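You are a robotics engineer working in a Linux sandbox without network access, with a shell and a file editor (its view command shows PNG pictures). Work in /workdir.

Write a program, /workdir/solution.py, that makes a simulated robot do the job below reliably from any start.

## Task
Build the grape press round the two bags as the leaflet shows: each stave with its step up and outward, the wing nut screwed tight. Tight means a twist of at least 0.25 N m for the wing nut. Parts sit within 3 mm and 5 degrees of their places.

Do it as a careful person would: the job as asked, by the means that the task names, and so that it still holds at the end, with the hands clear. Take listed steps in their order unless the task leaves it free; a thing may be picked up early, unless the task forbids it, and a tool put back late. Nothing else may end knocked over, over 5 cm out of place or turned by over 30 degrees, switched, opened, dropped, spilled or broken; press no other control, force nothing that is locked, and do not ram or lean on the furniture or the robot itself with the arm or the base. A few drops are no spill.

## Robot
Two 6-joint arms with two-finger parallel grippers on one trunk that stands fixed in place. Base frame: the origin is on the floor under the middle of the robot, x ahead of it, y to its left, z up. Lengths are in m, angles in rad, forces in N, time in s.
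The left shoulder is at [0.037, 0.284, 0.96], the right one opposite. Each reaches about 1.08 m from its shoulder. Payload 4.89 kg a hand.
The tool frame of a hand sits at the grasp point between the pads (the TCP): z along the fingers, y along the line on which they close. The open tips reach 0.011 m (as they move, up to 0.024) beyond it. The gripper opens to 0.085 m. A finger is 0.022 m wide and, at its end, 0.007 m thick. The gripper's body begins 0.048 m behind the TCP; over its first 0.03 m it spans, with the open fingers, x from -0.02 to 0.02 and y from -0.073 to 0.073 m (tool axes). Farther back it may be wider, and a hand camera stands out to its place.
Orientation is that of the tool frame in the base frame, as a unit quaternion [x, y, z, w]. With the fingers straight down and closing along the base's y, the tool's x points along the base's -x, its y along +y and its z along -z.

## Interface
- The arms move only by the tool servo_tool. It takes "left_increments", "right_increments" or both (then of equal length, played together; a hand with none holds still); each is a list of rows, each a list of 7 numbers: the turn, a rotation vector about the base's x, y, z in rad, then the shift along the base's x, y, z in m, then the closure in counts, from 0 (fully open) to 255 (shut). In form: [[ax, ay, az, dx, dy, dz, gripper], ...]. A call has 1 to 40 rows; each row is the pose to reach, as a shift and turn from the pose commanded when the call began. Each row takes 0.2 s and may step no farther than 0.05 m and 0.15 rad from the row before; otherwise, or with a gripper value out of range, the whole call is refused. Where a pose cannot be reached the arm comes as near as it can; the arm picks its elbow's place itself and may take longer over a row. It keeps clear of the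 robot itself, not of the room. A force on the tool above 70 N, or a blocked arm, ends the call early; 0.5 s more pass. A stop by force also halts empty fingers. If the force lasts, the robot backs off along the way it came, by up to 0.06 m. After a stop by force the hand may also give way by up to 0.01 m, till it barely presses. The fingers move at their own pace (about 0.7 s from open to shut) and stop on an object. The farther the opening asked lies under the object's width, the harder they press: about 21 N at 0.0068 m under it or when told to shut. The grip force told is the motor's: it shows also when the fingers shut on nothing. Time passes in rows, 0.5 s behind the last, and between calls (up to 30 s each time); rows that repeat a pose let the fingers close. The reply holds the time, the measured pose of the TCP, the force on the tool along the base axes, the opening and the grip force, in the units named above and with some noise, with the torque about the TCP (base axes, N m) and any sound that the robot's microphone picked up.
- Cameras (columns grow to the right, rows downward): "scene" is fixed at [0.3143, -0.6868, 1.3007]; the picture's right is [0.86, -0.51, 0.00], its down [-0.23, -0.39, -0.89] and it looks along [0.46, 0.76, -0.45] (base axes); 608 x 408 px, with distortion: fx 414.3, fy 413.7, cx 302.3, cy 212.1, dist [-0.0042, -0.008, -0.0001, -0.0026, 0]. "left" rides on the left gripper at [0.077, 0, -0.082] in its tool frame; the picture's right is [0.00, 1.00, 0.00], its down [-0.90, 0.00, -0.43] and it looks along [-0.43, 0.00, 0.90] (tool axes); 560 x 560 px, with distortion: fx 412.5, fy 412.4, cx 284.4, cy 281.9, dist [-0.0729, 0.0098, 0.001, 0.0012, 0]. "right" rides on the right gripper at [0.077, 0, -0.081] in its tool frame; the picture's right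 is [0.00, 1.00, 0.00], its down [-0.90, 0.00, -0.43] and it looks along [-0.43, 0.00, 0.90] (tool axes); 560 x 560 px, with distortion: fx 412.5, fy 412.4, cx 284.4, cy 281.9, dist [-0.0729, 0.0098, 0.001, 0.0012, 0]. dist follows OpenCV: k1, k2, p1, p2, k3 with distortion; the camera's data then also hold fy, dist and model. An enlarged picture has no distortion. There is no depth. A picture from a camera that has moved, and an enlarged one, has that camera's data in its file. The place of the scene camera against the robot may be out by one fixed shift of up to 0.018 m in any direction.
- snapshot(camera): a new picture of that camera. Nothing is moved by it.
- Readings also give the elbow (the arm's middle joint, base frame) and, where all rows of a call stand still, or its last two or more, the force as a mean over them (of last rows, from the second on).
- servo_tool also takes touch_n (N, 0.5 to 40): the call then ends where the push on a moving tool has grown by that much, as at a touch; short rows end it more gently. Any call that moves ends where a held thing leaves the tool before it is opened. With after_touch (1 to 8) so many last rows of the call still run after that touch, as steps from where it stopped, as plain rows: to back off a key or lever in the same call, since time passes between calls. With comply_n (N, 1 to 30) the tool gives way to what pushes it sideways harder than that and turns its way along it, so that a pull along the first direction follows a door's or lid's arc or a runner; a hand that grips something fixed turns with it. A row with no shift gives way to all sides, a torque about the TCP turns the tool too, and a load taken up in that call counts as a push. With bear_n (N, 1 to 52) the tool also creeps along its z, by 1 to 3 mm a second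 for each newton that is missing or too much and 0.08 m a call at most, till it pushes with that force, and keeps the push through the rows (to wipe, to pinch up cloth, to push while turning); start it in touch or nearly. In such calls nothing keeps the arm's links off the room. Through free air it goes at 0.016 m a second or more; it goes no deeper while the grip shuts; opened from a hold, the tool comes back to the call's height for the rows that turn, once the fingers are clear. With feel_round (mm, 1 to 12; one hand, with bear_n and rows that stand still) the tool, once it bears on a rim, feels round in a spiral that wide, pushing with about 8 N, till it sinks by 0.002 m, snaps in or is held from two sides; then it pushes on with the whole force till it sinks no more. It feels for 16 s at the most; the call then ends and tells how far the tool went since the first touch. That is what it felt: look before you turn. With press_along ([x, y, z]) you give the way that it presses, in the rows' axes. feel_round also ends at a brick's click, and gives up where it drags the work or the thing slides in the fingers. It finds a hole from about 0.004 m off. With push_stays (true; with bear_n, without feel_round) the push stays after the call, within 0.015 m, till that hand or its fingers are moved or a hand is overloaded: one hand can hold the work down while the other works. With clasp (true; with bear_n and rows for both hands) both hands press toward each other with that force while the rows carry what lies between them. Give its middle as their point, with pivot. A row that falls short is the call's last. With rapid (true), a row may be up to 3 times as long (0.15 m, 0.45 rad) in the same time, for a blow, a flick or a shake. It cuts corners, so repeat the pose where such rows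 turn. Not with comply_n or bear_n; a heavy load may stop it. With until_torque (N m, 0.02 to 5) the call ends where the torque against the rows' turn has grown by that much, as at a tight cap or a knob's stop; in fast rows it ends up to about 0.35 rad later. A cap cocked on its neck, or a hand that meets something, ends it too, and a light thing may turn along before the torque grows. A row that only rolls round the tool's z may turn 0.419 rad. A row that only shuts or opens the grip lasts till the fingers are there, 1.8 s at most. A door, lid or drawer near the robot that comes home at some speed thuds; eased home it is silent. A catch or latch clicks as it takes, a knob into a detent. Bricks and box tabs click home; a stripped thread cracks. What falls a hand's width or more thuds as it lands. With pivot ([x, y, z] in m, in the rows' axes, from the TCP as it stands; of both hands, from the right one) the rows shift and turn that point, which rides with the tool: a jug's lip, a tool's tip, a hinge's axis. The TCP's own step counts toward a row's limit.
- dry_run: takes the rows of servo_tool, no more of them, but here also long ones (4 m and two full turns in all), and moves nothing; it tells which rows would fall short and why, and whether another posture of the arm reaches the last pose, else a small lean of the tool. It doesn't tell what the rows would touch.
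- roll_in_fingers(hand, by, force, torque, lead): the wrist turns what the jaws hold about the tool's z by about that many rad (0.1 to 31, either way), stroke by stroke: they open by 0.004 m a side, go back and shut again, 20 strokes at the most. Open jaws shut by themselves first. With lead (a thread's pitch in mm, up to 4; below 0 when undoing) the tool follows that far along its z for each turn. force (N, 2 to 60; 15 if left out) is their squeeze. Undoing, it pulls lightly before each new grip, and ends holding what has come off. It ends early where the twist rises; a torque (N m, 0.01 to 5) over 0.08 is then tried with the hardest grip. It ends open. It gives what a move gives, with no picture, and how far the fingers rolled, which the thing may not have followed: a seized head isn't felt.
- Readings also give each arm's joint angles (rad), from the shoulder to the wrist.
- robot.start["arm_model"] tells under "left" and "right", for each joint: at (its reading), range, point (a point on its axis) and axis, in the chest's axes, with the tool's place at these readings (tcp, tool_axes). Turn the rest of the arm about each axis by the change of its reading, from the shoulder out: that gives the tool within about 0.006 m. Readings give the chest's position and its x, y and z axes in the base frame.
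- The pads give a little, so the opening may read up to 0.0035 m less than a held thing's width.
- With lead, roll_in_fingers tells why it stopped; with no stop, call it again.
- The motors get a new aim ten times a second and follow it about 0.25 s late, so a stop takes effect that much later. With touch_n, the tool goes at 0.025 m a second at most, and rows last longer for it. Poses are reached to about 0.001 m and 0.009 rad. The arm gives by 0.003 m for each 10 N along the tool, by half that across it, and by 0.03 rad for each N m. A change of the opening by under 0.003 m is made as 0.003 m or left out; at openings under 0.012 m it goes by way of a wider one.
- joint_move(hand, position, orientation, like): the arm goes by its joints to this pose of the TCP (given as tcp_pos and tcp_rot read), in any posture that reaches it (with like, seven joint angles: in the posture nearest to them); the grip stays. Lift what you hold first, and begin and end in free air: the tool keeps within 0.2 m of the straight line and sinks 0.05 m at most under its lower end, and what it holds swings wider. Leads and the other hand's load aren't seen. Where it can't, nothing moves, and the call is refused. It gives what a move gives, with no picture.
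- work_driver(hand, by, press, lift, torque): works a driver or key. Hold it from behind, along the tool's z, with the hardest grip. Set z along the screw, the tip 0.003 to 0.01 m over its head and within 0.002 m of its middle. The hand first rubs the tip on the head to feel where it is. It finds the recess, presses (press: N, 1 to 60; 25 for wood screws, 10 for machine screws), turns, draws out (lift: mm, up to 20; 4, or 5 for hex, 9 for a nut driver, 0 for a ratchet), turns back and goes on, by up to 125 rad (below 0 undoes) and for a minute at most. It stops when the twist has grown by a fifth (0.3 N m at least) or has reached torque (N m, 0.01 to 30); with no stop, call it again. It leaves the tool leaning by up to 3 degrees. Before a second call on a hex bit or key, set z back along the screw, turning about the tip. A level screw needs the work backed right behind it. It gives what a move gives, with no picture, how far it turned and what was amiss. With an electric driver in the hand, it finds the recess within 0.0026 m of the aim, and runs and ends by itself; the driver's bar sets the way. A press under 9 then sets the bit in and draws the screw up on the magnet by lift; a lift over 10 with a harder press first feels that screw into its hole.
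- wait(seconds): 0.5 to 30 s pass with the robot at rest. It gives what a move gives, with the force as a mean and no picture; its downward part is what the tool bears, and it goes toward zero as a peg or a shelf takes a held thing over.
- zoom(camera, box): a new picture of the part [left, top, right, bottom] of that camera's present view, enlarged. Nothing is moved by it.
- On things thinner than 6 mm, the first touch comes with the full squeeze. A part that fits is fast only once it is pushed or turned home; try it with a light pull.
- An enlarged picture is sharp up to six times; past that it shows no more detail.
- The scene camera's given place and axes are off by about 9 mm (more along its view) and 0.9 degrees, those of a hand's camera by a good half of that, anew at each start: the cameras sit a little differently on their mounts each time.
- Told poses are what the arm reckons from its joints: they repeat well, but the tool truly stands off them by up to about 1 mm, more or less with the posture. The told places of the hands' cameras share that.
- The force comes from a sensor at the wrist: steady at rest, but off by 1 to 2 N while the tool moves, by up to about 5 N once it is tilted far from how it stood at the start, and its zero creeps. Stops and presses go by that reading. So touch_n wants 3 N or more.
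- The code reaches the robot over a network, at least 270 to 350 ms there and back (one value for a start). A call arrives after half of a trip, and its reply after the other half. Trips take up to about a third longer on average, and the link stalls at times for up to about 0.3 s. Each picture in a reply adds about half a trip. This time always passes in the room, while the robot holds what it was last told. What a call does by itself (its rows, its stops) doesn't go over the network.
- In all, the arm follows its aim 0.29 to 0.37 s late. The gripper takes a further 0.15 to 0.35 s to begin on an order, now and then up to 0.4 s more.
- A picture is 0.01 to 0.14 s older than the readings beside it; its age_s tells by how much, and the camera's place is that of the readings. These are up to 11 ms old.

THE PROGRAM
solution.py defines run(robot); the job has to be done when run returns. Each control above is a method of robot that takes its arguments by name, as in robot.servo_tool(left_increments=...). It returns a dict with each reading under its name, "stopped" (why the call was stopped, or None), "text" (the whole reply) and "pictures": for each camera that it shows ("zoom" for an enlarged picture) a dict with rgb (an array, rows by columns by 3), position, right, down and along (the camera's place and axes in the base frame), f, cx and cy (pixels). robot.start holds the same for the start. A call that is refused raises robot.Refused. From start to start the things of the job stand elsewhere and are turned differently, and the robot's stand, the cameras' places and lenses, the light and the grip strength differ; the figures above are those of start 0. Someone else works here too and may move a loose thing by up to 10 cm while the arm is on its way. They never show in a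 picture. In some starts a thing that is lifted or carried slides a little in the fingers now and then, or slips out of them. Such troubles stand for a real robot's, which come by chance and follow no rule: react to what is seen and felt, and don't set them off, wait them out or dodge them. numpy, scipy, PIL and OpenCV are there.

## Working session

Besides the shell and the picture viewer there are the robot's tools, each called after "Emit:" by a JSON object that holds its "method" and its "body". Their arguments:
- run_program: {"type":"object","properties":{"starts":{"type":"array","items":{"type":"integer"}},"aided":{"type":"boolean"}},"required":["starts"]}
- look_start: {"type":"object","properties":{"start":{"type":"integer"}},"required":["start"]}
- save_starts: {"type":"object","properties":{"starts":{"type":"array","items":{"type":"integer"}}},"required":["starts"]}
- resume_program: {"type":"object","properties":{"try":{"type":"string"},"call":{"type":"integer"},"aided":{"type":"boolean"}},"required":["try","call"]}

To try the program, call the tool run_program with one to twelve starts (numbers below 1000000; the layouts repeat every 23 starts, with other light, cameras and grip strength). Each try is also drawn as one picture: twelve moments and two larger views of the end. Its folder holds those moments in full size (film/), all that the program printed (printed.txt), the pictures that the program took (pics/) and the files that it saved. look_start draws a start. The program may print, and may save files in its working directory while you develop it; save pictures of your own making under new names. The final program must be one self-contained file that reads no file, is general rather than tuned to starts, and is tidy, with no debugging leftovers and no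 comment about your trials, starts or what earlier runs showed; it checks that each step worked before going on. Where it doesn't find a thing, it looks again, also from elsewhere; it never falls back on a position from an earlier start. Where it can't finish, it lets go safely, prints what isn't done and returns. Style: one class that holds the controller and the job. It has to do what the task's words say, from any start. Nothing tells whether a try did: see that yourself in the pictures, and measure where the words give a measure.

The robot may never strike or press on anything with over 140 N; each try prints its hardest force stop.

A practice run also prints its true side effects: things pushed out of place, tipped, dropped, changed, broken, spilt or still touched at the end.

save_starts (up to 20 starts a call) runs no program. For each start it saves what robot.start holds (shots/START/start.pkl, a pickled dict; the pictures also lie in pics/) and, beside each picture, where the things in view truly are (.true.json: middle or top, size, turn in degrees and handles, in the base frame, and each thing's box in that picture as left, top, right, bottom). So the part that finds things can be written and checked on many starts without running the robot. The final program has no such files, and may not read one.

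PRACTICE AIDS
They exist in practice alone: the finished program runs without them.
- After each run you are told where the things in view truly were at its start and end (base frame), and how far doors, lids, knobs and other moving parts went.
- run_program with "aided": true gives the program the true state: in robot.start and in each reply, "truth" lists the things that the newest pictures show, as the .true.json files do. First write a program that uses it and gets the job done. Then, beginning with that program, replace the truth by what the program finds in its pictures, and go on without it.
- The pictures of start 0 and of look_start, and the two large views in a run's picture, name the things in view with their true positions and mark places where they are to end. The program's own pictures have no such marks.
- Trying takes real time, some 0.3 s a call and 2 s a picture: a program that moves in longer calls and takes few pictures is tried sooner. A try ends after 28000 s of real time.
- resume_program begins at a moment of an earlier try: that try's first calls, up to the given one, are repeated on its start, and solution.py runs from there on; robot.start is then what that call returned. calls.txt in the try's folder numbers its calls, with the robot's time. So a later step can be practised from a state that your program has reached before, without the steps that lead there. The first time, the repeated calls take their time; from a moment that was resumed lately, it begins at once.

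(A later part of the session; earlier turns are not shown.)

```bash
cd /workdir; cat src/45_strays* src/50_planning*
```

```text
    # ------------------------------------------------------------------ finding what has fallen

    def evidence(self, view, kind):
        """Three maps of a view: where it has a kind's colour that no known thing accounts for, where it has
        another colour, and how high the known things there are. The floor counts for nothing, the leaflet for less."""
        likeness = self.colours(view)[COLOUR[kind]]
        alike, tops = np.zeros(likeness.shape, np.uint8), np.zeros(likeness.shape)
        for other, T in [("press", self.press[view.hand])] + [(thing.kind, thing.pose) for thing in self.things]:
            for piece in self.pieces(other, T):
                mask = self.render(view, [piece])
                tops = np.maximum(tops, mask * piece[:, 2].max())
                alike |= mask * (COLOUR[other] == COLOUR[kind])
        camera, pixels = self.camera(view), np.dstack(np.indices(tops.shape)[::-1])
        rays = np.dstack([(pixels - view.middle) / view.focus, np.ones(tops.shape)]) @ camera[:3, :3].T
        ahead = camera[0, 3] + rays[..., 0] * (camera[2, 3] - TABLE) / np.maximum(-rays[..., 2], 1e-3)
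        counts = np.select([ahead < TABLE_EDGE, ahead < LEAFLET, ahead < AREA[1] + 0.05], [0, 1, 0.6]) * ~view.hidden
        new = likeness * (1 - cv2.dilate(alike, np.ones((5, 5), np.uint8)))
        return np.dstack([new * counts, (1 - likeness) * ~view.hidden, tops]).astype(np.float32)

    def skin(self, kind, count):
        """Points spread evenly over a part's faces, and the normals there."""
        faces = np.vstack([piece[ConvexHull(piece).simplices] for piece in self.shapes[kind]])
        normals = np.cross(faces[:, 1] - faces[:, 0], faces[:, 2] - faces[:, 0])
        areas = norm(normals, axis=1)
        picks = self.random.choice(len(faces), count, p=areas / areas.sum())
        shares = self.random.dirichlet(np.ones(3), count)
        return (shares[..., None] * faces[picks]).sum(axis=1), normals[picks] / areas[picks, None]

    def guesses(self, views, kind, area, step):
        """Poses, however tilted, at which a part would cover unexplained patches of its colour; the best first."""
        middle = self.middle(kind, np.eye(4))
        skin, normals = self.skin(kind, 200)
        maps = [self.evidence(view, kind) for view in views]

        def gain(view, image, points):
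            new, other, tops = np.moveaxis(self.sample(image, self.project(view, points)), -1, 0)
            return new - other * (points[..., 2] > tops)

        def score(turns, spots):
            points = (skin - middle) @ turns.as_matrix().transpose(0, 2, 1) + spots[:, None]
            foot = points[..., 2].min(axis=1) - TABLE
            total = -np.where(foot < 0, -100 * foot, foot)
            for view, image in zip(views, maps):
                sight = turns.inv().apply(view.told[:3, 3] - spots)
                facing = abs(sight @ normals.T) / norm(sight, axis=1, keepdims=True)
                total += 2 * (facing * gain(view, image, points)).mean(axis=1)
            return total

        cells = np.vstack([self.table_grid(area, step, height) for height in np.arange(0.005, 0.13, 1.5 * step)])
        weights = sum(gain(view, image, cells) for view, image in zip(views, maps)).clip(0).ravel().astype(float) ** 3 + 1e-9
        spots = self.random.choice(cells.reshape(-1, 3), 3000, p=weights / weights.sum())
        turns = Rotation.from_quat(self.random.normal(size=(len(spots), 4)))
        scores = score(turns, spots)
        for count, size in ((600, 1), (300, 0.6), (150, 0.35), (80, 0.2), (40, 0.1)):
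            best = np.argsort(-scores)[:count]
            turns, spots, scores = turns[best], spots[best], scores[best]
            for _ in range(30):
                jolt = self.random.normal(size=(count, 6)) * size * (self.random.random((count, 6)) < 0.5)
                tried = Rotation.from_rotvec(0.4 * jolt[:, 3:]) * turns, spots + 0.01 * jolt[:, :3]
                gained = score(*tried)
                better = (gained > scores)[:, None]
                turns = Rotation.from_quat(np.where(better, tried[0].as_quat(), turns.as_quat()))
                spots, scores = np.where(better, tried[1], spots), np.maximum(gained, scores)
        return [self.pose(spots[k], turn=turns[k].as_rotvec()) @ self.pose(-middle)
                for k in np.argsort(-scores) if scores[k] > 0.15]

    def settled(self, kind, T):
        """The pose, made exact where the part evidently lies with a face on the table."""
        corners = np.vstack(self.pieces(kind, T))
        hull, middle = ConvexHull(corners), self.middle(kind, T)
        sides = np.diff(corners[hull.simplices], axis=1)
        areas = norm(np.cross(sides[:, 0], sides[:, 1]), axis=1) * (hull.equations[:, 2] < -0.995)
        if corners[:, 2].min() > TABLE + 0.003 or not areas.any():
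            return T
        normal = hull.equations[np.argmax(areas), :3]
        T = self.pose(middle, turn=np.cross(normal, (0, 0, -1))) @ self.pose(-middle) @ T
        return self.above(T, TABLE - np.vstack(self.pieces(kind, T))[:, 2].min())

    def tied(self, views, T, others=()):
        """How clearly the views show a bag's tie where this pose has it; below zero if they show none there."""
        knot, score = self.put(T, self.surface(self.shapes["tie"][0], 0.002)), 0.0
        others = [ConvexHull(piece).equations for piece in others]
        for view in views:
            sight, pixels = view.told[:3, 3] - knot[0], self.project(view, knot)
            seen = self.in_sight(view, pixels) & self.uncovered(view, knot, others)
            score += max(0, T[:3, 2] @ sight / norm(sight)) * np.mean(seen * (self.sample(self.colours(view)["wood"], pixels) - 0.1))
        return score

    def stray_pose(self, views, kind, spot):
        """The pose of a stray part that these views show near a spot, and its support."""
        others = self.surroundings(views[0].hand, spot, radius=0.2)
        middle = self.pose(self.middle(kind, np.eye(4)))

        def best_of(starts):
            fits = [self.fit(views, kind, T, (0.005,) * 3 + (0.15,) * 3, (10, 6, 3, 2, 2), others) for T in starts]
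            return max(fits, key=lambda fit: fit[1])

        def turned(T, count):
            return [T @ middle @ self.pose(turn=(flip, 0, 0)) @ self.pose(yaw=k * 2 * np.pi / count) @ inv(middle)
                    for flip in (0, np.pi) for k in range(count)]

        starts = []
        for T in self.guesses(views, kind, (spot[0] - 0.08, spot[0] + 0.08, spot[1] - 0.08, spot[1] + 0.08), 0.004):
            if not any(self.near(T @ middle, other @ middle, 0.008, 0.35) for other in starts):
                starts.append(T)
        if not starts:
            return None, 0.0
        T, _ = best_of(starts[:5])
        T, _ = best_of(turned(T, 8))
        T, support = best_of(turned(T, 2))
        if kind == "bag":
            T, support = max((best_of([end]) for end in turned(T, 1)), key=lambda fit: self.tied(views, fit[0], others))
        return self.settled(kind, T), support

    def close_views(self, spot):
        """Views of a spot from above and from four sides."""
        hand = min(HANDS, key=lambda hand: norm(spot - self.shoulder[hand]))
        heading, views = self.posture(hand, self.tool_pose(spot))[2], []
        self.opening[hand] = OPEN
        for yaw, back in ((-2.2, 0.08), (-0.8, 0.1), (0, -0.03), (0.8, 0.1), (2.2, 0.08)):
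            self.go(hand, self.facing(spot, heading + yaw, TRAVEL + 0.02, back))
            views.append(self.look(hand))
        return views

    def hunt(self, views, kind, spot=None):
        """Looks closely for the missing parts of a kind: at a given spot, then wherever the views hint at one."""
        spots, tried = [] if spot is None else [spot], []
        while self.missing(kind) and len(tried) < 3:
            spots = spots or [self.middle(kind, T) for T in self.guesses(views, kind, AREA, 0.008)]
            spots = [spot for spot in spots if all(norm((spot - other)[:2]) > 0.04 for other in tried)]
            if not spots:
                break
            T, support = self.stray_pose(self.close_views(spots[0]), kind, spots[0])
            if support > 0.4 and norm((self.middle(kind, T) - spots[0])[:2]) > 0.04:
                T, support = self.stray_pose(self.close_views(self.middle(kind, T)), kind, self.middle(kind, T))
            if support > SURE:
                self.things.append(Record(kind=kind, pose=T, placed=False))
            else:
                tried.append(spots[0])
            spots = []

    def look_round(self, lost=None, views=None):
        """Brings the list of things up to date, looking from other places too while one is missing."""
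        self.forget(lost)
        for shift in SHIFTS:
            views = views or self.survey(shift)
            self.review(views)
            self.find_parts(views)
            for kind in [kind for kind in COUNT if kind != "rack"]:
                self.hunt(views, kind, self.middle(kind, lost.pose) if lost and lost.kind == kind else None)
            if not any(map(self.missing, COUNT)):
                break
            views = None

    # ------------------------------------------------------------------ planning grips

    @staticmethod
    def bites(kind, upright):
        """Where the pads may take a part.

        Each is a point between the pads, the line along which they close, the width there and how far below
        the point the tips go (all in mm), and a cost.
        """
        along_x, along_y, along_z = np.eye(3)
        radial = [np.array((np.cos(angle), np.sin(angle), 0)) for angle in np.radians(np.arange(360))]
        if kind == "bag" and upright:
            widths = {y: np.sqrt(50 ** 2 - max(abs(y) - 11, 0) ** 2) - 9 for y in (0, -22, 22, -24, 24)}
            return [((9 + width / 2, y, z), along_x, width, 12, abs(y) / 6 + extra)
                    for y, width in widths.items() for z, extra in ((40, 0), (48, 1), (56, 2.5))]
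        if kind == "bag":
            return [((x, 0, 34), along_z, 68, 9.5, 0) for x in (18.5, 40.5)] + [((29.5, 0, 34), along_x, 41, 12, 0)]
        if kind == "stave":
            return [((-2, 0, 94), along_x, 6, 8.5, 0)] * upright + [
                ((0, 0, z), line, width, depth, cost + 2 * (depth < 9)) for line, width in ((along_x, 10), (along_y, 25))
                for z, cost in ((70, 4), (54, 5), (38, 7), (96, 6)) if width > 10 or z < 84
                for depth in ((9,) if upright else (9, 3.2))]
        if kind == "hoop":
            return [((0, y, 9), along_x, 11.6, 7.5, abs(y) / 4 - 20) for y in (-80, 80, -83, 83)] + [
                (65.5 * radial[angle] + (0, 0, 9), radial[angle], 4, 7.5, 3)
                for angle in (0, 30, 55, 125, 150, 180, 210, 235, 305, 330)]
        if kind == "board":
            return [((x, 0, 21), along_y, 60, 7.5, abs(x - 24) / 5) for x in (24, 20)] + [
                ((24, y, 21), along_x, 12, 7.5, abs(y) / 12) for y in (0, -18, 18, -20, 20)] + [
                ((31, 0, 6), along_x, 44.6, 7.5, 3), ((45, 0, 5.8), along_z, 11.6, 6, 3)] * (not upright)
        if kind == "block":
            return [((0, 0, 20), line, 58, 11, 0) for line in radial[:180:30]]
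        return [((0, 0, 17), along_x, 28, 10, 0), ((0, 0, 22), along_y, 58, 10, 4)]

    def holds(self, part, rough=False):
        """Ways to take a part as it lies, as tool poses in the part's frame.

        The tool may lean about the line on which it closes. A slant of that line itself lengthens the reach.
        The pads then bring a thin part in line with them, but leave a wide one as it stands: that is a rough grip.
        """
        holds, middle = [], self.middle(part.kind, part.pose)
        upright = bool(part.pose[2, 2] > 0.85)
        for point, line, width, depth, cost in self.bites(part.kind, upright):
            point, line = self.put(part.pose, np.divide(point, 1000)), part.pose[:3, :3] @ line
            width, depth = width / 1000, min(depth / 1000, point[2] - TABLE - 0.0015)
            if abs(line[2]) > 0.55:
                continue
            for closing in (line, -line):
                frame, level = self.pose(point), np.cross(closing, (0, 0, -1)) / norm(line[:2])
                frame[:3, :3] = np.c_[level, closing, np.cross(level, closing)]
                out_of_sight = 100 * max(0, (frame[:3, 3] - middle) @ level - 0.02)
                slants = SLANTS + (-0.35, 0.35) * (not upright)
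                for slant in slants if part.kind != "stave" and (rough or width < 0.02) else (0,):
                    short = 0 if part.kind == "bag" else (width / 2 + 0.016) * abs(slant)
                    if 2 * depth - short - width / 2 * abs(slant) < 0.006:
                        continue
                    for lean in LEANS:
                        beyond = (depth - short - 0.011 * abs(np.sin(lean))) / np.cos(lean)
                        leant = self.pose(turn=(0, lean, 0)) @ self.pose((0, 0, beyond - self.tip(width)))
                        approach = inv(part.pose) @ frame @ self.pose(turn=(slant, 0, 0)) @ leant
                        holds.append(Record(bite=inv(part.pose) @ frame, width=width, slant=abs(slant), approach=approach,
                                            grip=approach if width > 0.02 else inv(part.pose) @ frame @ leant,
                                            cost=cost + out_of_sight + (slant / 0.06) ** 2, taking=None))
        return [hold for hold in holds if not any(self.near(part.pose @ hold.approach, T, 0.04, 0.5) for T in self.failed)]

    def strain(self, hand, T):
        """A cost for tool poses that lean or come near the arm's limits; infinite beyond them."""
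        stretch, roll, _ = self.posture(hand, self.above(T, 0.04))
        lean = np.arccos(np.clip(-T[..., 2, 2], -1, 1))
        cost = (lean / 0.4) ** 2 + (roll / 2.6) ** 4 + np.exp((stretch - FULL_REACH) / 0.015) + stretch
        return np.where((stretch < FULL_REACH) & (abs(roll) < FULL_ROLL) & (lean < STEEPEST), cost, np.inf)

    def options(self, part, places, holds):
        """Grips that are in reach both where the part lies and at one of these places; the cheapest first."""
        if not holds:
            return []
        approaches = part.pose @ np.array([hold.approach for hold in holds])
        grips, costs = np.array([hold.grip for hold in holds]), np.array([hold.cost for hold in holds])
        options = []
        for hand in HANDS:
            taking = costs + self.strain(hand, approaches)
            for place in places:
                total = taking + self.strain(hand, self.press[hand] @ place @ grips)
                options += [(total[k], hand, k, place) for k in np.flatnonzero(np.isfinite(total))]
        return sorted(options, key=lambda option: option[0])

    def clearance(self, T, opening, walls):
        """How close the hand comes to things at this pose."""
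        key = round(opening, 3)
        if key not in self.clouds:
            self.clouds[key] = np.vstack([self.surface(piece, 0.003 if piece[:, 2].max() > -0.08 else 0.01)
                                          for piece in self.hand_shape(key)])
        points = self.put(T, self.clouds[key])
        return self.room(points, walls) if points[:, 2].min() > TABLE + 0.0008 else -1

    def cramp(self, T, opening, walls):
        """A cost for want of room; infinite if there is too little."""
        room = self.clearance(T, opening, walls)
        return np.inf if room < 0.0012 else (max(0.006 - room, 0) / 0.003) ** 2

    def taking(self, part, hold, walls, others):
        """A cost for want of room round a grip, and the opening to come with. The shut pads must meet nothing else."""
        T = part.pose @ hold.approach
        cost, opening = min((self.cramp(T, opening, walls) + extra, opening)
                            for opening, extra in ((min(hold.width + 0.02, OPEN), 0), (hold.width + 0.012, 0.5)))
        return (cost if cost < np.inf and self.clearance(T, hold.width, others) > 0.001 else np.inf), opening

    def plan(self, part, places, holds=None):
        """The best way for one hand to bring a part to one of these places, or None."""
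        holds = self.holds(part) if holds is None else holds
        best, tested = Record(cost=np.inf), 0
        options = self.options(part, places, holds)
        near_part = self.walls(self.surroundings("left", part.pose[:3, 3], radius=0.4))
        beside_part = self.walls(self.surroundings("left", self.middle(part.kind, part.pose), part, 0.08))
        near_place = self.walls(self.surroundings("left", (self.press["left"] @ places[0])[:3, 3], part, 0.4))
        for cost, hand, k, place in options:
            if cost >= best.cost or tested > 600:
                break
            hold = holds[k]
            hold.taking = hold.taking or self.taking(part, hold, near_part, beside_part)
            cost += hold.taking[0]
            if cost < best.cost:
                goal = self.press[hand] @ place @ hold.grip
                cost += self.cramp(goal, hold.width + RELEASE, near_place)
                if not (self.arm_clear(hand, part.pose @ hold.approach, near_part) and self.arm_clear(hand, goal, near_place)):
                    cost += 30
                tested += 1
            if cost < best.cost:
                best = Record(cost=cost, part=part, hand=hand, hold=hold, opening=hold.taking[1], place=place,
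                              final=True, tipped=False)
        return best if best.cost < np.inf else None

    def stations(self, part, rests=None, zone=(0, 0.92)):
        """Free spots on the table, the handiest first, each with the poses in which a part can be set down there."""
        rests = rests or [self.pose(yaw=yaw) for yaw in np.arange(8) * np.pi / 4]
        rests = [self.pose(-self.middle(part.kind, T)) @ T for T in rests]
        rests = [self.above(T, -np.vstack(self.pieces(part.kind, T))[:, 2].min()) for T in rests]
        radius = norm(np.vstack(self.pieces(part.kind, rests[0]))[:, :2], axis=1).max()
        disc = np.pad(np.vstack([self.arc(r, 36) for r in np.linspace(0, radius, 5)]), ((0, 0), (0, 1)))
        walls = self.walls(self.surroundings("left", self.press["left"][:3, 3], part, 1.0))
        area = (max(zone[0], TABLE_EDGE + 0.025 + radius), zone[1], -0.56, 0.59)
        spots = [spot for spot in self.table_grid(area, 0.03, 0).reshape(-1, 3) if self.room(disc + spot, walls) > 0.03]
        handy = (part.pose[:3, 3] + 2 * self.press["left"][:3, 3]) / 3 - (0.12, 0, 0)
        spots.sort(key=lambda spot: norm(spot - handy) + 2 * max(0, TIPPING[0] - spot[0]))
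        return [[inv(self.press["left"]) @ self.pose(spot) @ T for T in rests] for spot in spots]

    def detour(self, part, places, rests=None):
        """A plan that stands the part at a station from which it can go on to one of these places, or None.

        With rests, it lays the part down in one of these ways first.
        """
        lying, holds = part.pose, self.holds(part, rough=True)
        for station in self.stations(part, rests)[:40]:
            plan = self.plan(part, station, holds)
            if plan:
                part.pose = self.press[plan.hand] @ plan.place
                onward, part.pose = (self.detour if rests else self.plan)(part, places), lying
                if onward:
                    plan.cost, plan.final = plan.cost + onward.cost + 1, False
                    return plan

    def on_edge(self, part, grip, opening):
        """The least tilt at which a hand with this grip can set a part down, and some poses with that tilt."""
        corners = np.vstack(self.shapes[part.kind])
        fingers = self.put(grip, np.vstack(self.hand_shape(opening)))
        for tilt in np.arange(0, np.pi, 0.04):
            T = self.pose(turn=(0, tilt, 0)) @ self.pose(yaw=-np.arctan2(grip[1, 2], grip[0, 2]))
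            if -T[2] @ grip[:, 2] > np.cos(STEEPEST - 0.02) and min(fingers @ T[2, :3]) > min(corners @ T[2, :3]) + 0.002:
                break
        return tilt, [self.pose(yaw=yaw) @ T for yaw in (0, -0.5, 0.5)]

    def tumble(self, part):
        """A plan that stands a part on its edge, as nearly upright as may be, to sink back on its foot; or None."""
        choices = []
        for hold in self.holds(part, rough=True):
            tilt, rests = self.on_edge(part, hold.grip, hold.width + 0.02 * hold.slant + RELEASE)
            strain = min(self.strain(hand, part.pose @ hold.approach) for hand in HANDS)
            if tilt < 1.5 and strain < np.inf:
                choices.append((strain + 60 * tilt, hold, rests))
        walls = self.walls(self.surroundings("left", part.pose[:3, 3], part, 0.28))
        for _, hold, rests in sorted(choices, key=lambda choice: choice[0]):
            if self.cramp(part.pose @ hold.approach, hold.width + 0.012, walls) < np.inf:
                for station in self.stations(part, rests, TIPPING):
                    plan = self.plan(part, station, [hold])
                    if plan:
                        plan.final, plan.tipped = False, True
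                        return plan

    def rescue(self, part, places):
        """A plan for a part that has fallen or sits badly, or None. A stave may have to be laid top first."""
        flat = [self.pose(yaw=yaw) @ self.pose(turn=(0, -np.pi / 2, 0)) @ self.pose(yaw=roll)
                for yaw in (-0.8, 0.8) for roll in np.arange(4) * np.pi / 2]
        return (self.plan(part, places) or self.detour(part, places)
                or (self.detour(part, places, flat) if part.kind == "stave" else self.tumble(part)))

    def slack(self, hand):
        """The opening at which the fingers let go of what they hold."""
        return min(max(self.held[hand].hold.width, self.width[hand], 0.008) + RELEASE, OPEN)

    def lands(self, hand, place):
        """Whether the hand can set the part down at this place, as the part really sits in it."""
        held = self.held[hand]
        T = self.press[hand] @ place @ inv(held.seat)
        walls = self.walls(self.surroundings(hand, T[:3, 3], held.part, 0.28))
        return self.reaches(hand, self.above(T, 0.02)) and self.clearance(T, self.slack(hand), walls) > -0.001

    def retreat(self, plan):
        """A plan that brings the part in the hand to a station, upright or else on its edge; or None."""
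        hand, part = plan.hand, plan.part
        _, tilted = self.on_edge(part, inv(self.held[hand].seat), self.slack(hand))
        for station in self.stations(part) + self.stations(part, tilted, TIPPING):
            for place in sorted(station, key=lambda T: norm(self.turn_of(inv(T) @ plan.place))):
                if self.lands(hand, place):
                    return Record(part=part, hand=hand, place=place, final=False, tipped=place[2, 2] < 0.999)

    def way_free(self, part):
        """A hand, a pose in which its shut fingers bear on a hemmed-in part, and a shift toward free space; or None."""
        middle = self.middle(part.kind, part.pose)
        walls = self.walls(self.surroundings("left", middle, part, 0.4))
        points = np.vstack([self.surface(piece, 0.005) for piece in self.pieces(part.kind, part.pose)])
        shadow = points * (1, 1, 0)
        shifts = [np.r_[xy, 0] for length in (0.03, 0.06) for xy in self.arc(length, 24)]
        least = min(self.room(shadow, walls), 0.004) - 0.002
        shifts = [shift for shift in shifts if min(TABLE_EDGE + 0.08, middle[0]) < (middle + shift)[0] < max(middle[0], 0.92)
                  and all(self.room(shadow + share * shift, walls) > least for share in (0.25, 0.5))]
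        shifts.sort(key=lambda shift: 0.005 * self.random.normal() - self.room(shadow + shift, walls)
                    - 0.2 * norm(shift) + 0.5 * max(0, (middle + shift)[0] - 0.88))
        for shift in shifts[:12]:
            best = (np.inf,)
            for spot in self.random.choice(points, 150):
                top = points[norm((points - spot)[:, :2], axis=1) < 0.008, 2].max()
                T = self.tool_pose((*spot[:2], top), self.random.uniform(-2, 2), self.random.normal(0, 0.2, 2))
                T = T @ self.pose((0, 0, -self.tip(0)))
                cost, hand = min((self.strain(hand, T) + 200 * norm((spot - middle)[:2]), hand) for hand in HANDS)
                way = [self.pose(share * shift) @ T for share in (0, 0.5, 1)]
                if cost < best[0] and all(self.clearance(G, 0, walls) > 0.003 and self.arm_clear(hand, G, walls) for G in way):
                    best = cost, hand, T, shift
            if best[0] < np.inf:
                return best[1:]
```

```bash
cd /workdir; cat src/60_handling* src/70_job* src/90_run*
```

```text
    # ------------------------------------------------------------------ taking and setting down

    def feel_to(self, hand, goals, step=0.005, touch=6):
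        """Moves slowly through these poses; ends early at a touch."""
        return self.play({hand: self.way(hand, goals, step)}, touch_n=touch)

    def let_go(self, hand, opening, rise=0.045, back=0.0):
        """Opens the fingers and draws them up, after drawing them back on the level by so much."""
        T, self.held[hand] = self.tool[hand], None
        out = self.pose(-back * T[:3, 2] * (1, 1, 0.05)) @ T
        way = self.way(hand, [out], 0.005) + self.way(hand, [self.above(out, rise)], 0.012, start=out)
        self.play({hand: [opening, opening] + way})

    def holding(self, hand):
        hold = self.held[hand] and self.held[hand].hold
        return hold and max(hold.width - 0.0055, 0.0007) < self.width[hand] < hold.width + 0.0035 + 0.04 * hold.slant

    def way_out(self, hand, part):
        """The level shift that a part needs, before it is lifted, to come out from under the press's bowl or spout."""
        points = np.vstack([self.surface(piece, 0.006) for piece in self.pieces(part.kind, part.pose)])
        points = points[points[:, 2] < TABLE + FLOOR - 0.004]
        outward = (self.middle(part.kind, part.pose) - self.press[hand][:3, 3]) * (1, 1, 0)
        bowl = self.walls(self.pieces("press", self.press[hand])[:4])
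        others = self.walls(self.surroundings(hand, part.pose[:3, 3], part, with_press=False))
        if len(points) and self.room(points, bowl) < 0.003:
            for distance in np.arange(0.004, 0.05, 0.004):
                for turn in (0, 0.5, -0.5, 1, -1):
                    shift = self.put(self.pose(yaw=turn), outward) * distance / norm(outward)
                    if self.room(points + shift, bowl + others) > 0.005:
                        return shift
        return np.zeros(3)

    def inward(self, hand, T):
        """The pose, moved in from the table's edge as far as there is room for the hand and what it holds."""
        held = self.held[hand]
        points = np.vstack([self.surface(piece, 0.006) for piece in self.pieces(held.part.kind, held.seat)])
        walls = self.walls(self.surroundings(hand, T[:3, 3], held.part, 0.3))
        while T[0, 3] < TABLE_EDGE + 0.1:
            moved = self.pose((0.01, 0, 0)) @ T
            if min(self.room(self.put(moved, points), walls), self.clearance(moved, self.width[hand], walls)) < 0.012:
                break
            T = moved
        return T

    def take(self, plan):
        """Looks at the part once more from close by, grips it and lifts it."""
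        hand, part, hold = plan.hand, plan.part, plan.hold
        top = np.vstack(self.pieces(part.kind, part.pose))[:, 2].max()
        self.opening[hand] = plan.opening
        if not self.go(hand, self.raised(hand, part.pose @ hold.approach, max(top + 0.03, TABLE + 0.08))):
            return False
        pose, support = self.best_fit([self.look(hand)], part.kind, part.pose, (0,), part, 0.004, (16, 10, 6, 3, 2))
        shift, part.pose = norm(self.middle(part.kind, pose) - self.middle(part.kind, part.pose)), pose
        if support < 0.45 or shift > 0.006:
            return False
        goal = pose @ hold.approach
        self.feel_to(hand, [self.raised(hand, goal, top + 0.012), goal])
        if norm(self.tool[hand][:3, 3] - goal[:3, 3]) < 0.004:
            self.play({hand: [0.0]})
        # The pads centre the part and bring it in line; along them it stays as it was.
        missed = inv(goal) @ self.tool[hand]
        missed = self.pose(missed[:3, 3] * (1, 0, 1), turn=self.turn_of(missed) * (0, 1, 0))
        self.held[hand] = Record(part=part, hold=hold, seat=inv(hold.grip @ missed))
        if self.opening[hand] or not self.holding(hand):
            self.failed += [goal] * self.astray(part)
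            self.let_go(hand, plan.opening)
            return False
        aside = self.pose(self.way_out(hand, part)) @ self.tool[hand]
        if not np.allclose(aside, self.tool[hand]):
            self.feel_to(hand, [self.above(self.tool[hand], 0.005), self.above(aside, 0.005)], touch=12)
        if self.holding(hand):
            lifted = self.above(self.tool[hand], 0.03)
            self.play({hand: self.way(hand, [lifted], 0.008) + self.way(hand, [self.inward(hand, lifted)], 0.02, start=lifted)})
        if not self.holding(hand):
            self.let_go(hand, plan.opening)
        return self.held[hand] is not None

    def sight_held(self, hand, view):
        """Sees how the part sits in the fingers: it may have slid along the pads, or swung between them."""
        held = self.held[hand]
        kind, T = held.part.kind, view.tool @ held.seat
        frame = view.tool.copy()
        frame[:3, 3] = (T @ held.hold.bite)[:3, 3]
        firm = np.array((0.0015, 0.001, 0.002, 0.01 + held.hold.slant / 4, 0.04, 0.015))
        loose = firm * (3.5 if held.hold.width > 0.02 else (3.5, 1, 3.5, 1, 3.5, 1))

        def refit(slide, swing):
            start = self.above(frame @ self.pose(turn=(0, swing, 0)) @ inv(frame) @ T, -slide)
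            return self.fit([view], kind, start, loose, (24, 16, 10, 5, 3, 2), frame=frame)

        best = self.fit([view], kind, T, firm, (16, 10, 5, 3, 2), frame=frame)
        for slides, swings in (((0, 0.01), (0, 0.15, -0.15)), ((0.02, 0.03), (0, 0.2, -0.2)),
                               ((0, 0.01), (0.35, -0.35, 0.55, -0.55, 0.75, -0.75))):
            if best[1] < 0.7:
                fits = [refit(slide, swing) for slide in slides for swing in swings]
                best = max([best] + [fit for fit in fits if fit[1] > best[1] + 0.15], key=lambda fit: fit[1])
        if best[1] > 0.4:
            held.seat = inv(view.tool) @ best[0]
        return best[1]

    def sight_press(self, hand, view):
        """The press's pose as this view has it, which spares a held part the errors of the camera and the arm."""
        held = self.held[hand]
        others = self.surroundings(hand, self.press[hand][:3, 3], held and held.part, 0.2, with_press=False)
        others += self.pieces(held.part.kind, view.tool @ held.seat) if held else []
        T, support = self.fit([view], "press", self.press[hand], (0.001, 0.001, 1e-5, 1e-5, 1e-5, 0.002), (4, 2, 1.5), others)
        return T if support > 0.4 else self.press[hand]

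    def insert(self, plan):
        """Brings the held part to its place and lowers it into its guides, or to its station. Tells whether it's down."""
        hand, place, kind = plan.hand, plan.place, plan.part.kind
        held, press = self.held[hand], self.press[hand]
        entry = ENTRY[kind] - place[2, 3] if plan.final else 0.005

        def goal(height, aside=(0, 0)):
            return self.above(press @ place @ self.pose((*aside, 0)) @ inv(held.seat), height)

        if not self.go(hand, self.raised(hand, goal(entry + 0.02))):
            return False
        for count, aside in enumerate(SEARCH * (0.0012 if kind == "stave" else 0.002)):
            if not self.holding(hand):
                break
            seen = self.sight_held(hand, self.look(hand)) > 0.4
            if count > 1 and not seen or not self.lands(hand, place):
                break
            self.feel_to(hand, [self.raised(hand, goal(entry + 0.02)), goal(entry + 0.005)])
            if not self.holding(hand):
                break
            if plan.final:
                press = self.sight_press(hand, self.look(hand))
            within = goal(max(entry - 0.004, 0), aside)
            self.play({hand: self.way(hand, [goal(entry + 0.003, aside), within], 0.002)
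                       + self.way(hand, [goal(-0.002)], 0.005, start=within)}, touch_n=8)
            if self.holding(hand) and (self.tool[hand][2, 3] - goal(0)[2, 3] < 0.005 or not plan.final):
                plan.part.pose = press @ place
                return True
            self.feel_to(hand, [self.above(self.tool[hand], 0.004), goal(entry + 0.005)], touch=25)
            self.play({hand: self.way(hand, [self.raised(hand, goal(entry + 0.02))], 0.012)})
        return False

    def release(self, hand, tipped=False):
        """Lets the held part go. One that stands on its edge is stroked toward its foot by the upper finger."""
        self.let_go(hand, self.slack(hand), back=0.07 * tipped)

    def put_back(self, hand):
        """Lowers the held part where it was taken, till it touches, and lets it go."""
        goal = self.held[hand].part.pose @ inv(self.held[hand].seat)
        self.go(hand, self.raised(hand, goal))
        self.feel_to(hand, [self.above(goal, -0.002)])
        self.release(hand)

    def dislodge(self, part):
        """Bears lightly on a hemmed-in part with the shut fingers, and draws it toward free space."""
        way = self.way_free(part)
        if way:
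            hand, T, shift = way
            self.opening[hand] = 0.0
            if self.go(hand, self.raised(hand, T)):
                self.feel_to(hand, [self.above(T, -0.004)], touch=4)
                self.play({hand: self.way(hand, [self.pose(shift) @ self.tool[hand]], 0.003)}, bear_n=10)
                self.let_go(hand, 0.0)

    def seated(self, views, part):
        """The pose in which these views show a part that was just put in, its support, and whether it is right."""
        others = self.surroundings(views[0].hand, part.pose[:3, 3], part)
        middle = self.pose(self.middle(part.kind, np.eye(4)))
        fits = [self.fit(views, part.kind, part.pose @ self.pose(yaw=yaw), (0.002, 0.002, 0.001, 0.02, 0.02, 0.05), (6, 4, 2), others)
                for yaw in (0, np.pi)[:1 + (part.kind == "stave")]]
        T, support = fits[-1] if fits[-1][1] > fits[0][1] + 0.12 else fits[0]
        return T, support, support > 0.5 and self.near(T @ middle, part.pose @ middle, 0.003, 0.08)

    def inspect(self, hand, part):
        """Looks whether a part sits in its place, from all round if in doubt. Tells whether it was seen."""
        part.placed = self.seated([self.look(hand)], part)[2]
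        if not part.placed:
            T, support, part.placed = self.seated(self.close_views(part.pose[:3, 3]), part)
            if not part.placed:
                part.pose = T
                return support > 0.7
        return True

    # ------------------------------------------------------------------ the wing nut

    def twist(self, hand):
        """The torque with which the nut resists being screwed down."""
        return self.reading[hand + "_wrist_torque"][2]

    def turning(self, hand, step):
        """Poses that turn the held nut clockwise about the spindle, as far as the wrist and one call go."""
        axis = self.pose(self.tool[hand][:3, 3] if self.tool[hand][2, 2] < -0.9999 else self.press[hand][:3, 3])
        poses = [axis @ self.pose(yaw=-k * step) @ inv(axis) @ self.tool[hand] for k in range(1, 36)]
        return list(takewhile(lambda T: self.reaches(hand, T) and self.posture(hand, T)[1] > -2.75, poses))

    def snug(self, hand):
        """Turns on in small steps, feeling the twist at rest after each. Tells whether it has become enough."""
        for count in range(20):
            poses = self.turning(hand, 0.02)
            if not poses or not self.holding(hand) or count > 5 and self.twist(hand) < 0.4 * TWIST:
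                break
            self.play({hand: poses[:1] * 4})
            if self.twist(hand) > 1.5 * TWIST:
                return True
        return False

    def regrip(self, hand, nut):
        """Opens round the wings, turns back, looks where the nut is and takes its hub again."""
        hub = self.pose((0, 0, 0.007 + self.tip(0.028))) @ self.tool_pose((0, 0, 0), np.pi / 2)

        def grip():
            grips = [nut.pose @ self.pose(yaw=yaw) @ hub for yaw in (0, np.pi)]
            return max(grips, key=lambda T: self.posture(hand, T)[1] if self.reaches(hand, T) else -np.inf)

        if self.held[hand]:
            T, self.held[hand] = self.tool[hand] @ self.held[hand].seat, None
            nut.pose = self.pose((*nut.pose[:2, 3], T[2, 3]), self.yaw_of(T))
        self.play({hand: [0.072]})
        self.play({hand: self.way(hand, [grip()], 0.005, 0.3)}, rapid=True)
        view, spread = self.look(hand), (0.0005, 0.0005, 0.003, 1e-5, 1e-5, 0.3)
        T, support = max((self.fit([view], "nut", nut.pose @ self.pose(yaw=yaw), spread, (24, 16, 10, 5, 3, 2))
                          for yaw in np.arange(6) * np.pi / 6), key=lambda fit: fit[1])
        if support > 0.4:
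            nut.pose = T
            self.play({hand: self.way(hand, [grip()], 0.005) + [0.0]})
            self.held[hand] = Record(part=nut, hold=Record(width=0.028, slant=0), seat=inv(self.tool[hand]) @ T)

    def tighten(self, hand):
        """Screws the held nut down, stroke by stroke. Tells whether it lies on the block with the twist asked for."""
        nut, tight = self.held[hand].part, False
        for _ in range(60):
            gap = nut.pose[2, 3] - TABLE - BLOCK_TOP
            poses = self.turning(hand, 0.14 if gap > 0.0015 else 0.04) if self.holding(hand) else []
            if len(poses) < 3:
                self.regrip(hand, nut)
            elif self.play({hand: poses}, bear_n=3, until_torque=0.6 * TWIST) and self.snug(hand):
                tight = gap < 0.004
                break
        self.let_go(hand, 0.072)
        return tight

    # ------------------------------------------------------------------ the job

    def in_press(self, part):
        return norm((self.middle(part.kind, part.pose) - self.press["left"][:3, 3])[:2]) < SOCKET_RADIUS + 0.015

    def astray(self, part):
        return bool(part.pose[2, 2] < 0.995 or self.in_press(part))

    def loose(self, kind):
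        return [part for part in self.every(kind) if not part.placed]

    def choose(self, kind, places):
        """The part and the plan for the first of these places, leaving parts that suit the later ones.

        What has fallen or sits badly comes first, as it may be in the way.
        """
        for part in filter(self.astray, self.loose(kind)):
            plan = self.rescue(part, places[0])
            if plan or self.in_press(part):
                return plan
        parts = [part for part in self.loose(kind) if not self.astray(part)]
        holds = [self.holds(part) for part in parts]
        costs = np.full((len(parts), len(places)), 50.0)
        for i, part in enumerate(parts):
            crowding = 2 * np.exp((0.1 - norm((part.pose - self.press["left"])[:2, 3])) / 0.04)
            for j, alike in enumerate(places):
                options = self.options(part, alike, holds[i])
                costs[i, j] = (options[0][0] if options else 50) + crowding * j
        totals = []
        for i in range(len(parts)):
            rest = np.delete(costs, i, axis=0)[:, 1:]
            totals.append(costs[i, 0] + rest[linear_sum_assignment(rest)].sum())
        plans = []
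        for way_round in (self.plan, self.detour):
            for i in np.argsort(totals):
                plans += filter(None, [way_round(parts[i], places[0])])
                if plans and plans[-1].cost < 10:
                    return plans[-1]
        return min(plans, key=lambda plan: plan.cost, default=None)

    def deliver(self, plan):
        """Brings the part in the hand to its place or, where it won't go in, to a station.

        Tells whether it's known where the part then is. The nut stays in the hand, to be screwed down.
        """
        hand, part = plan.hand, plan.part
        down = self.insert(plan)
        if not down and self.holding(hand):
            plan = self.retreat(plan)
            down = plan and self.insert(plan)
        if not self.holding(hand):
            self.let_go(hand, OPEN, 0)
            return False
        if not down:
            self.put_back(hand)
            return False
        if plan.final and part.kind == "nut":
            part.placed = True
            return True
        self.release(hand, plan.tipped)
        return self.inspect(hand, part) if plan.final else not plan.tipped

    def install(self, kind, places):
        """Puts a part at the first of these places; where something is amiss, it looks round and begins anew."""
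        self.failed = []
        for count in range(TRIES):
            plan = self.choose(kind, places)
            if not plan:
                stuck = [part for part in self.loose(kind) if self.astray(part) or count and kind != "stave"]
                part = max(stuck, key=self.astray, default=None)
                if part:
                    self.dislodge(part)
                self.look_round(part)
            elif not (self.take(plan) and self.deliver(plan)):
                self.look_round(plan.part)
            elif plan.part.placed:
                return True
        return False

    def steps(self):
        """The leaflet's steps: a kind of part and its places in the press, each with the poses that are alike."""
        def sides(height):
            return [self.pose((0, 0, height), yaw) for yaw in (0, np.pi)]

        def any_turn(height):
            return [self.pose((0, 0, height), yaw) for yaw in np.arange(6) * np.pi / 3]

        sockets = [self.pose(yaw=(k - 3) * np.pi / 6) @ self.pose((SOCKET_RADIUS, 0, FLOOR)) for k in range(12)]
        off_rib = self.pose((0.0006, 0, 0))
        return [("bag", [[T @ off_rib] for T in sides(FLOOR)]), ("stave", [[T] for T in sockets]),
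                ("hoop", [sides(STEP_TOP)]), ("board", [[T] for T in sides(BAG_TOP)]),
                ("block", [any_turn(BATTEN_TOP)]), ("nut", [any_turn(THREAD_TOP)])]

    def prepare(self):
        """Finds the press and the parts."""
        for shift in SHIFTS:
            views = self.survey(shift)
            first = [self.view_of(hand, self.robot.start["pictures"][hand]) for hand in HANDS]
            for hand in HANDS:
                self.balance([view for view in first + views if view.hand == hand])
            if self.find_press(first + views):
                self.look_round(views=views)
                return True
        return False

    def build(self):
        """Does the job, and tells what of it is left undone."""
        todo, tight = [(kind, places[k:]) for kind, places in self.steps() for k in range(len(places))], False
        try:
            found = self.prepare()
            while found and todo and self.install(*todo[0]):
                del todo[0]
            tight = not todo and self.tighten(next(filter(self.held.get, HANDS)))
        except self.robot.Refused as refusal:
            print("The robot refused a move:", refusal)
        for hand in filter(self.held.get, HANDS):
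            if self.held[hand].part.placed:
                self.release(hand)
            else:
                self.put_back(hand)
        self.withdraw()
        kinds = [kind for kind, _ in todo]
        left = [f"{kinds.count(kind)} x {kind}" for kind in dict.fromkeys(kinds)] + ["tightening the wing nut"]
        print("The press is built and the wing nut is tight." if tight else "Not done: " + ", ".join(left))


def run(robot):
    GrapePress(robot).build()
```

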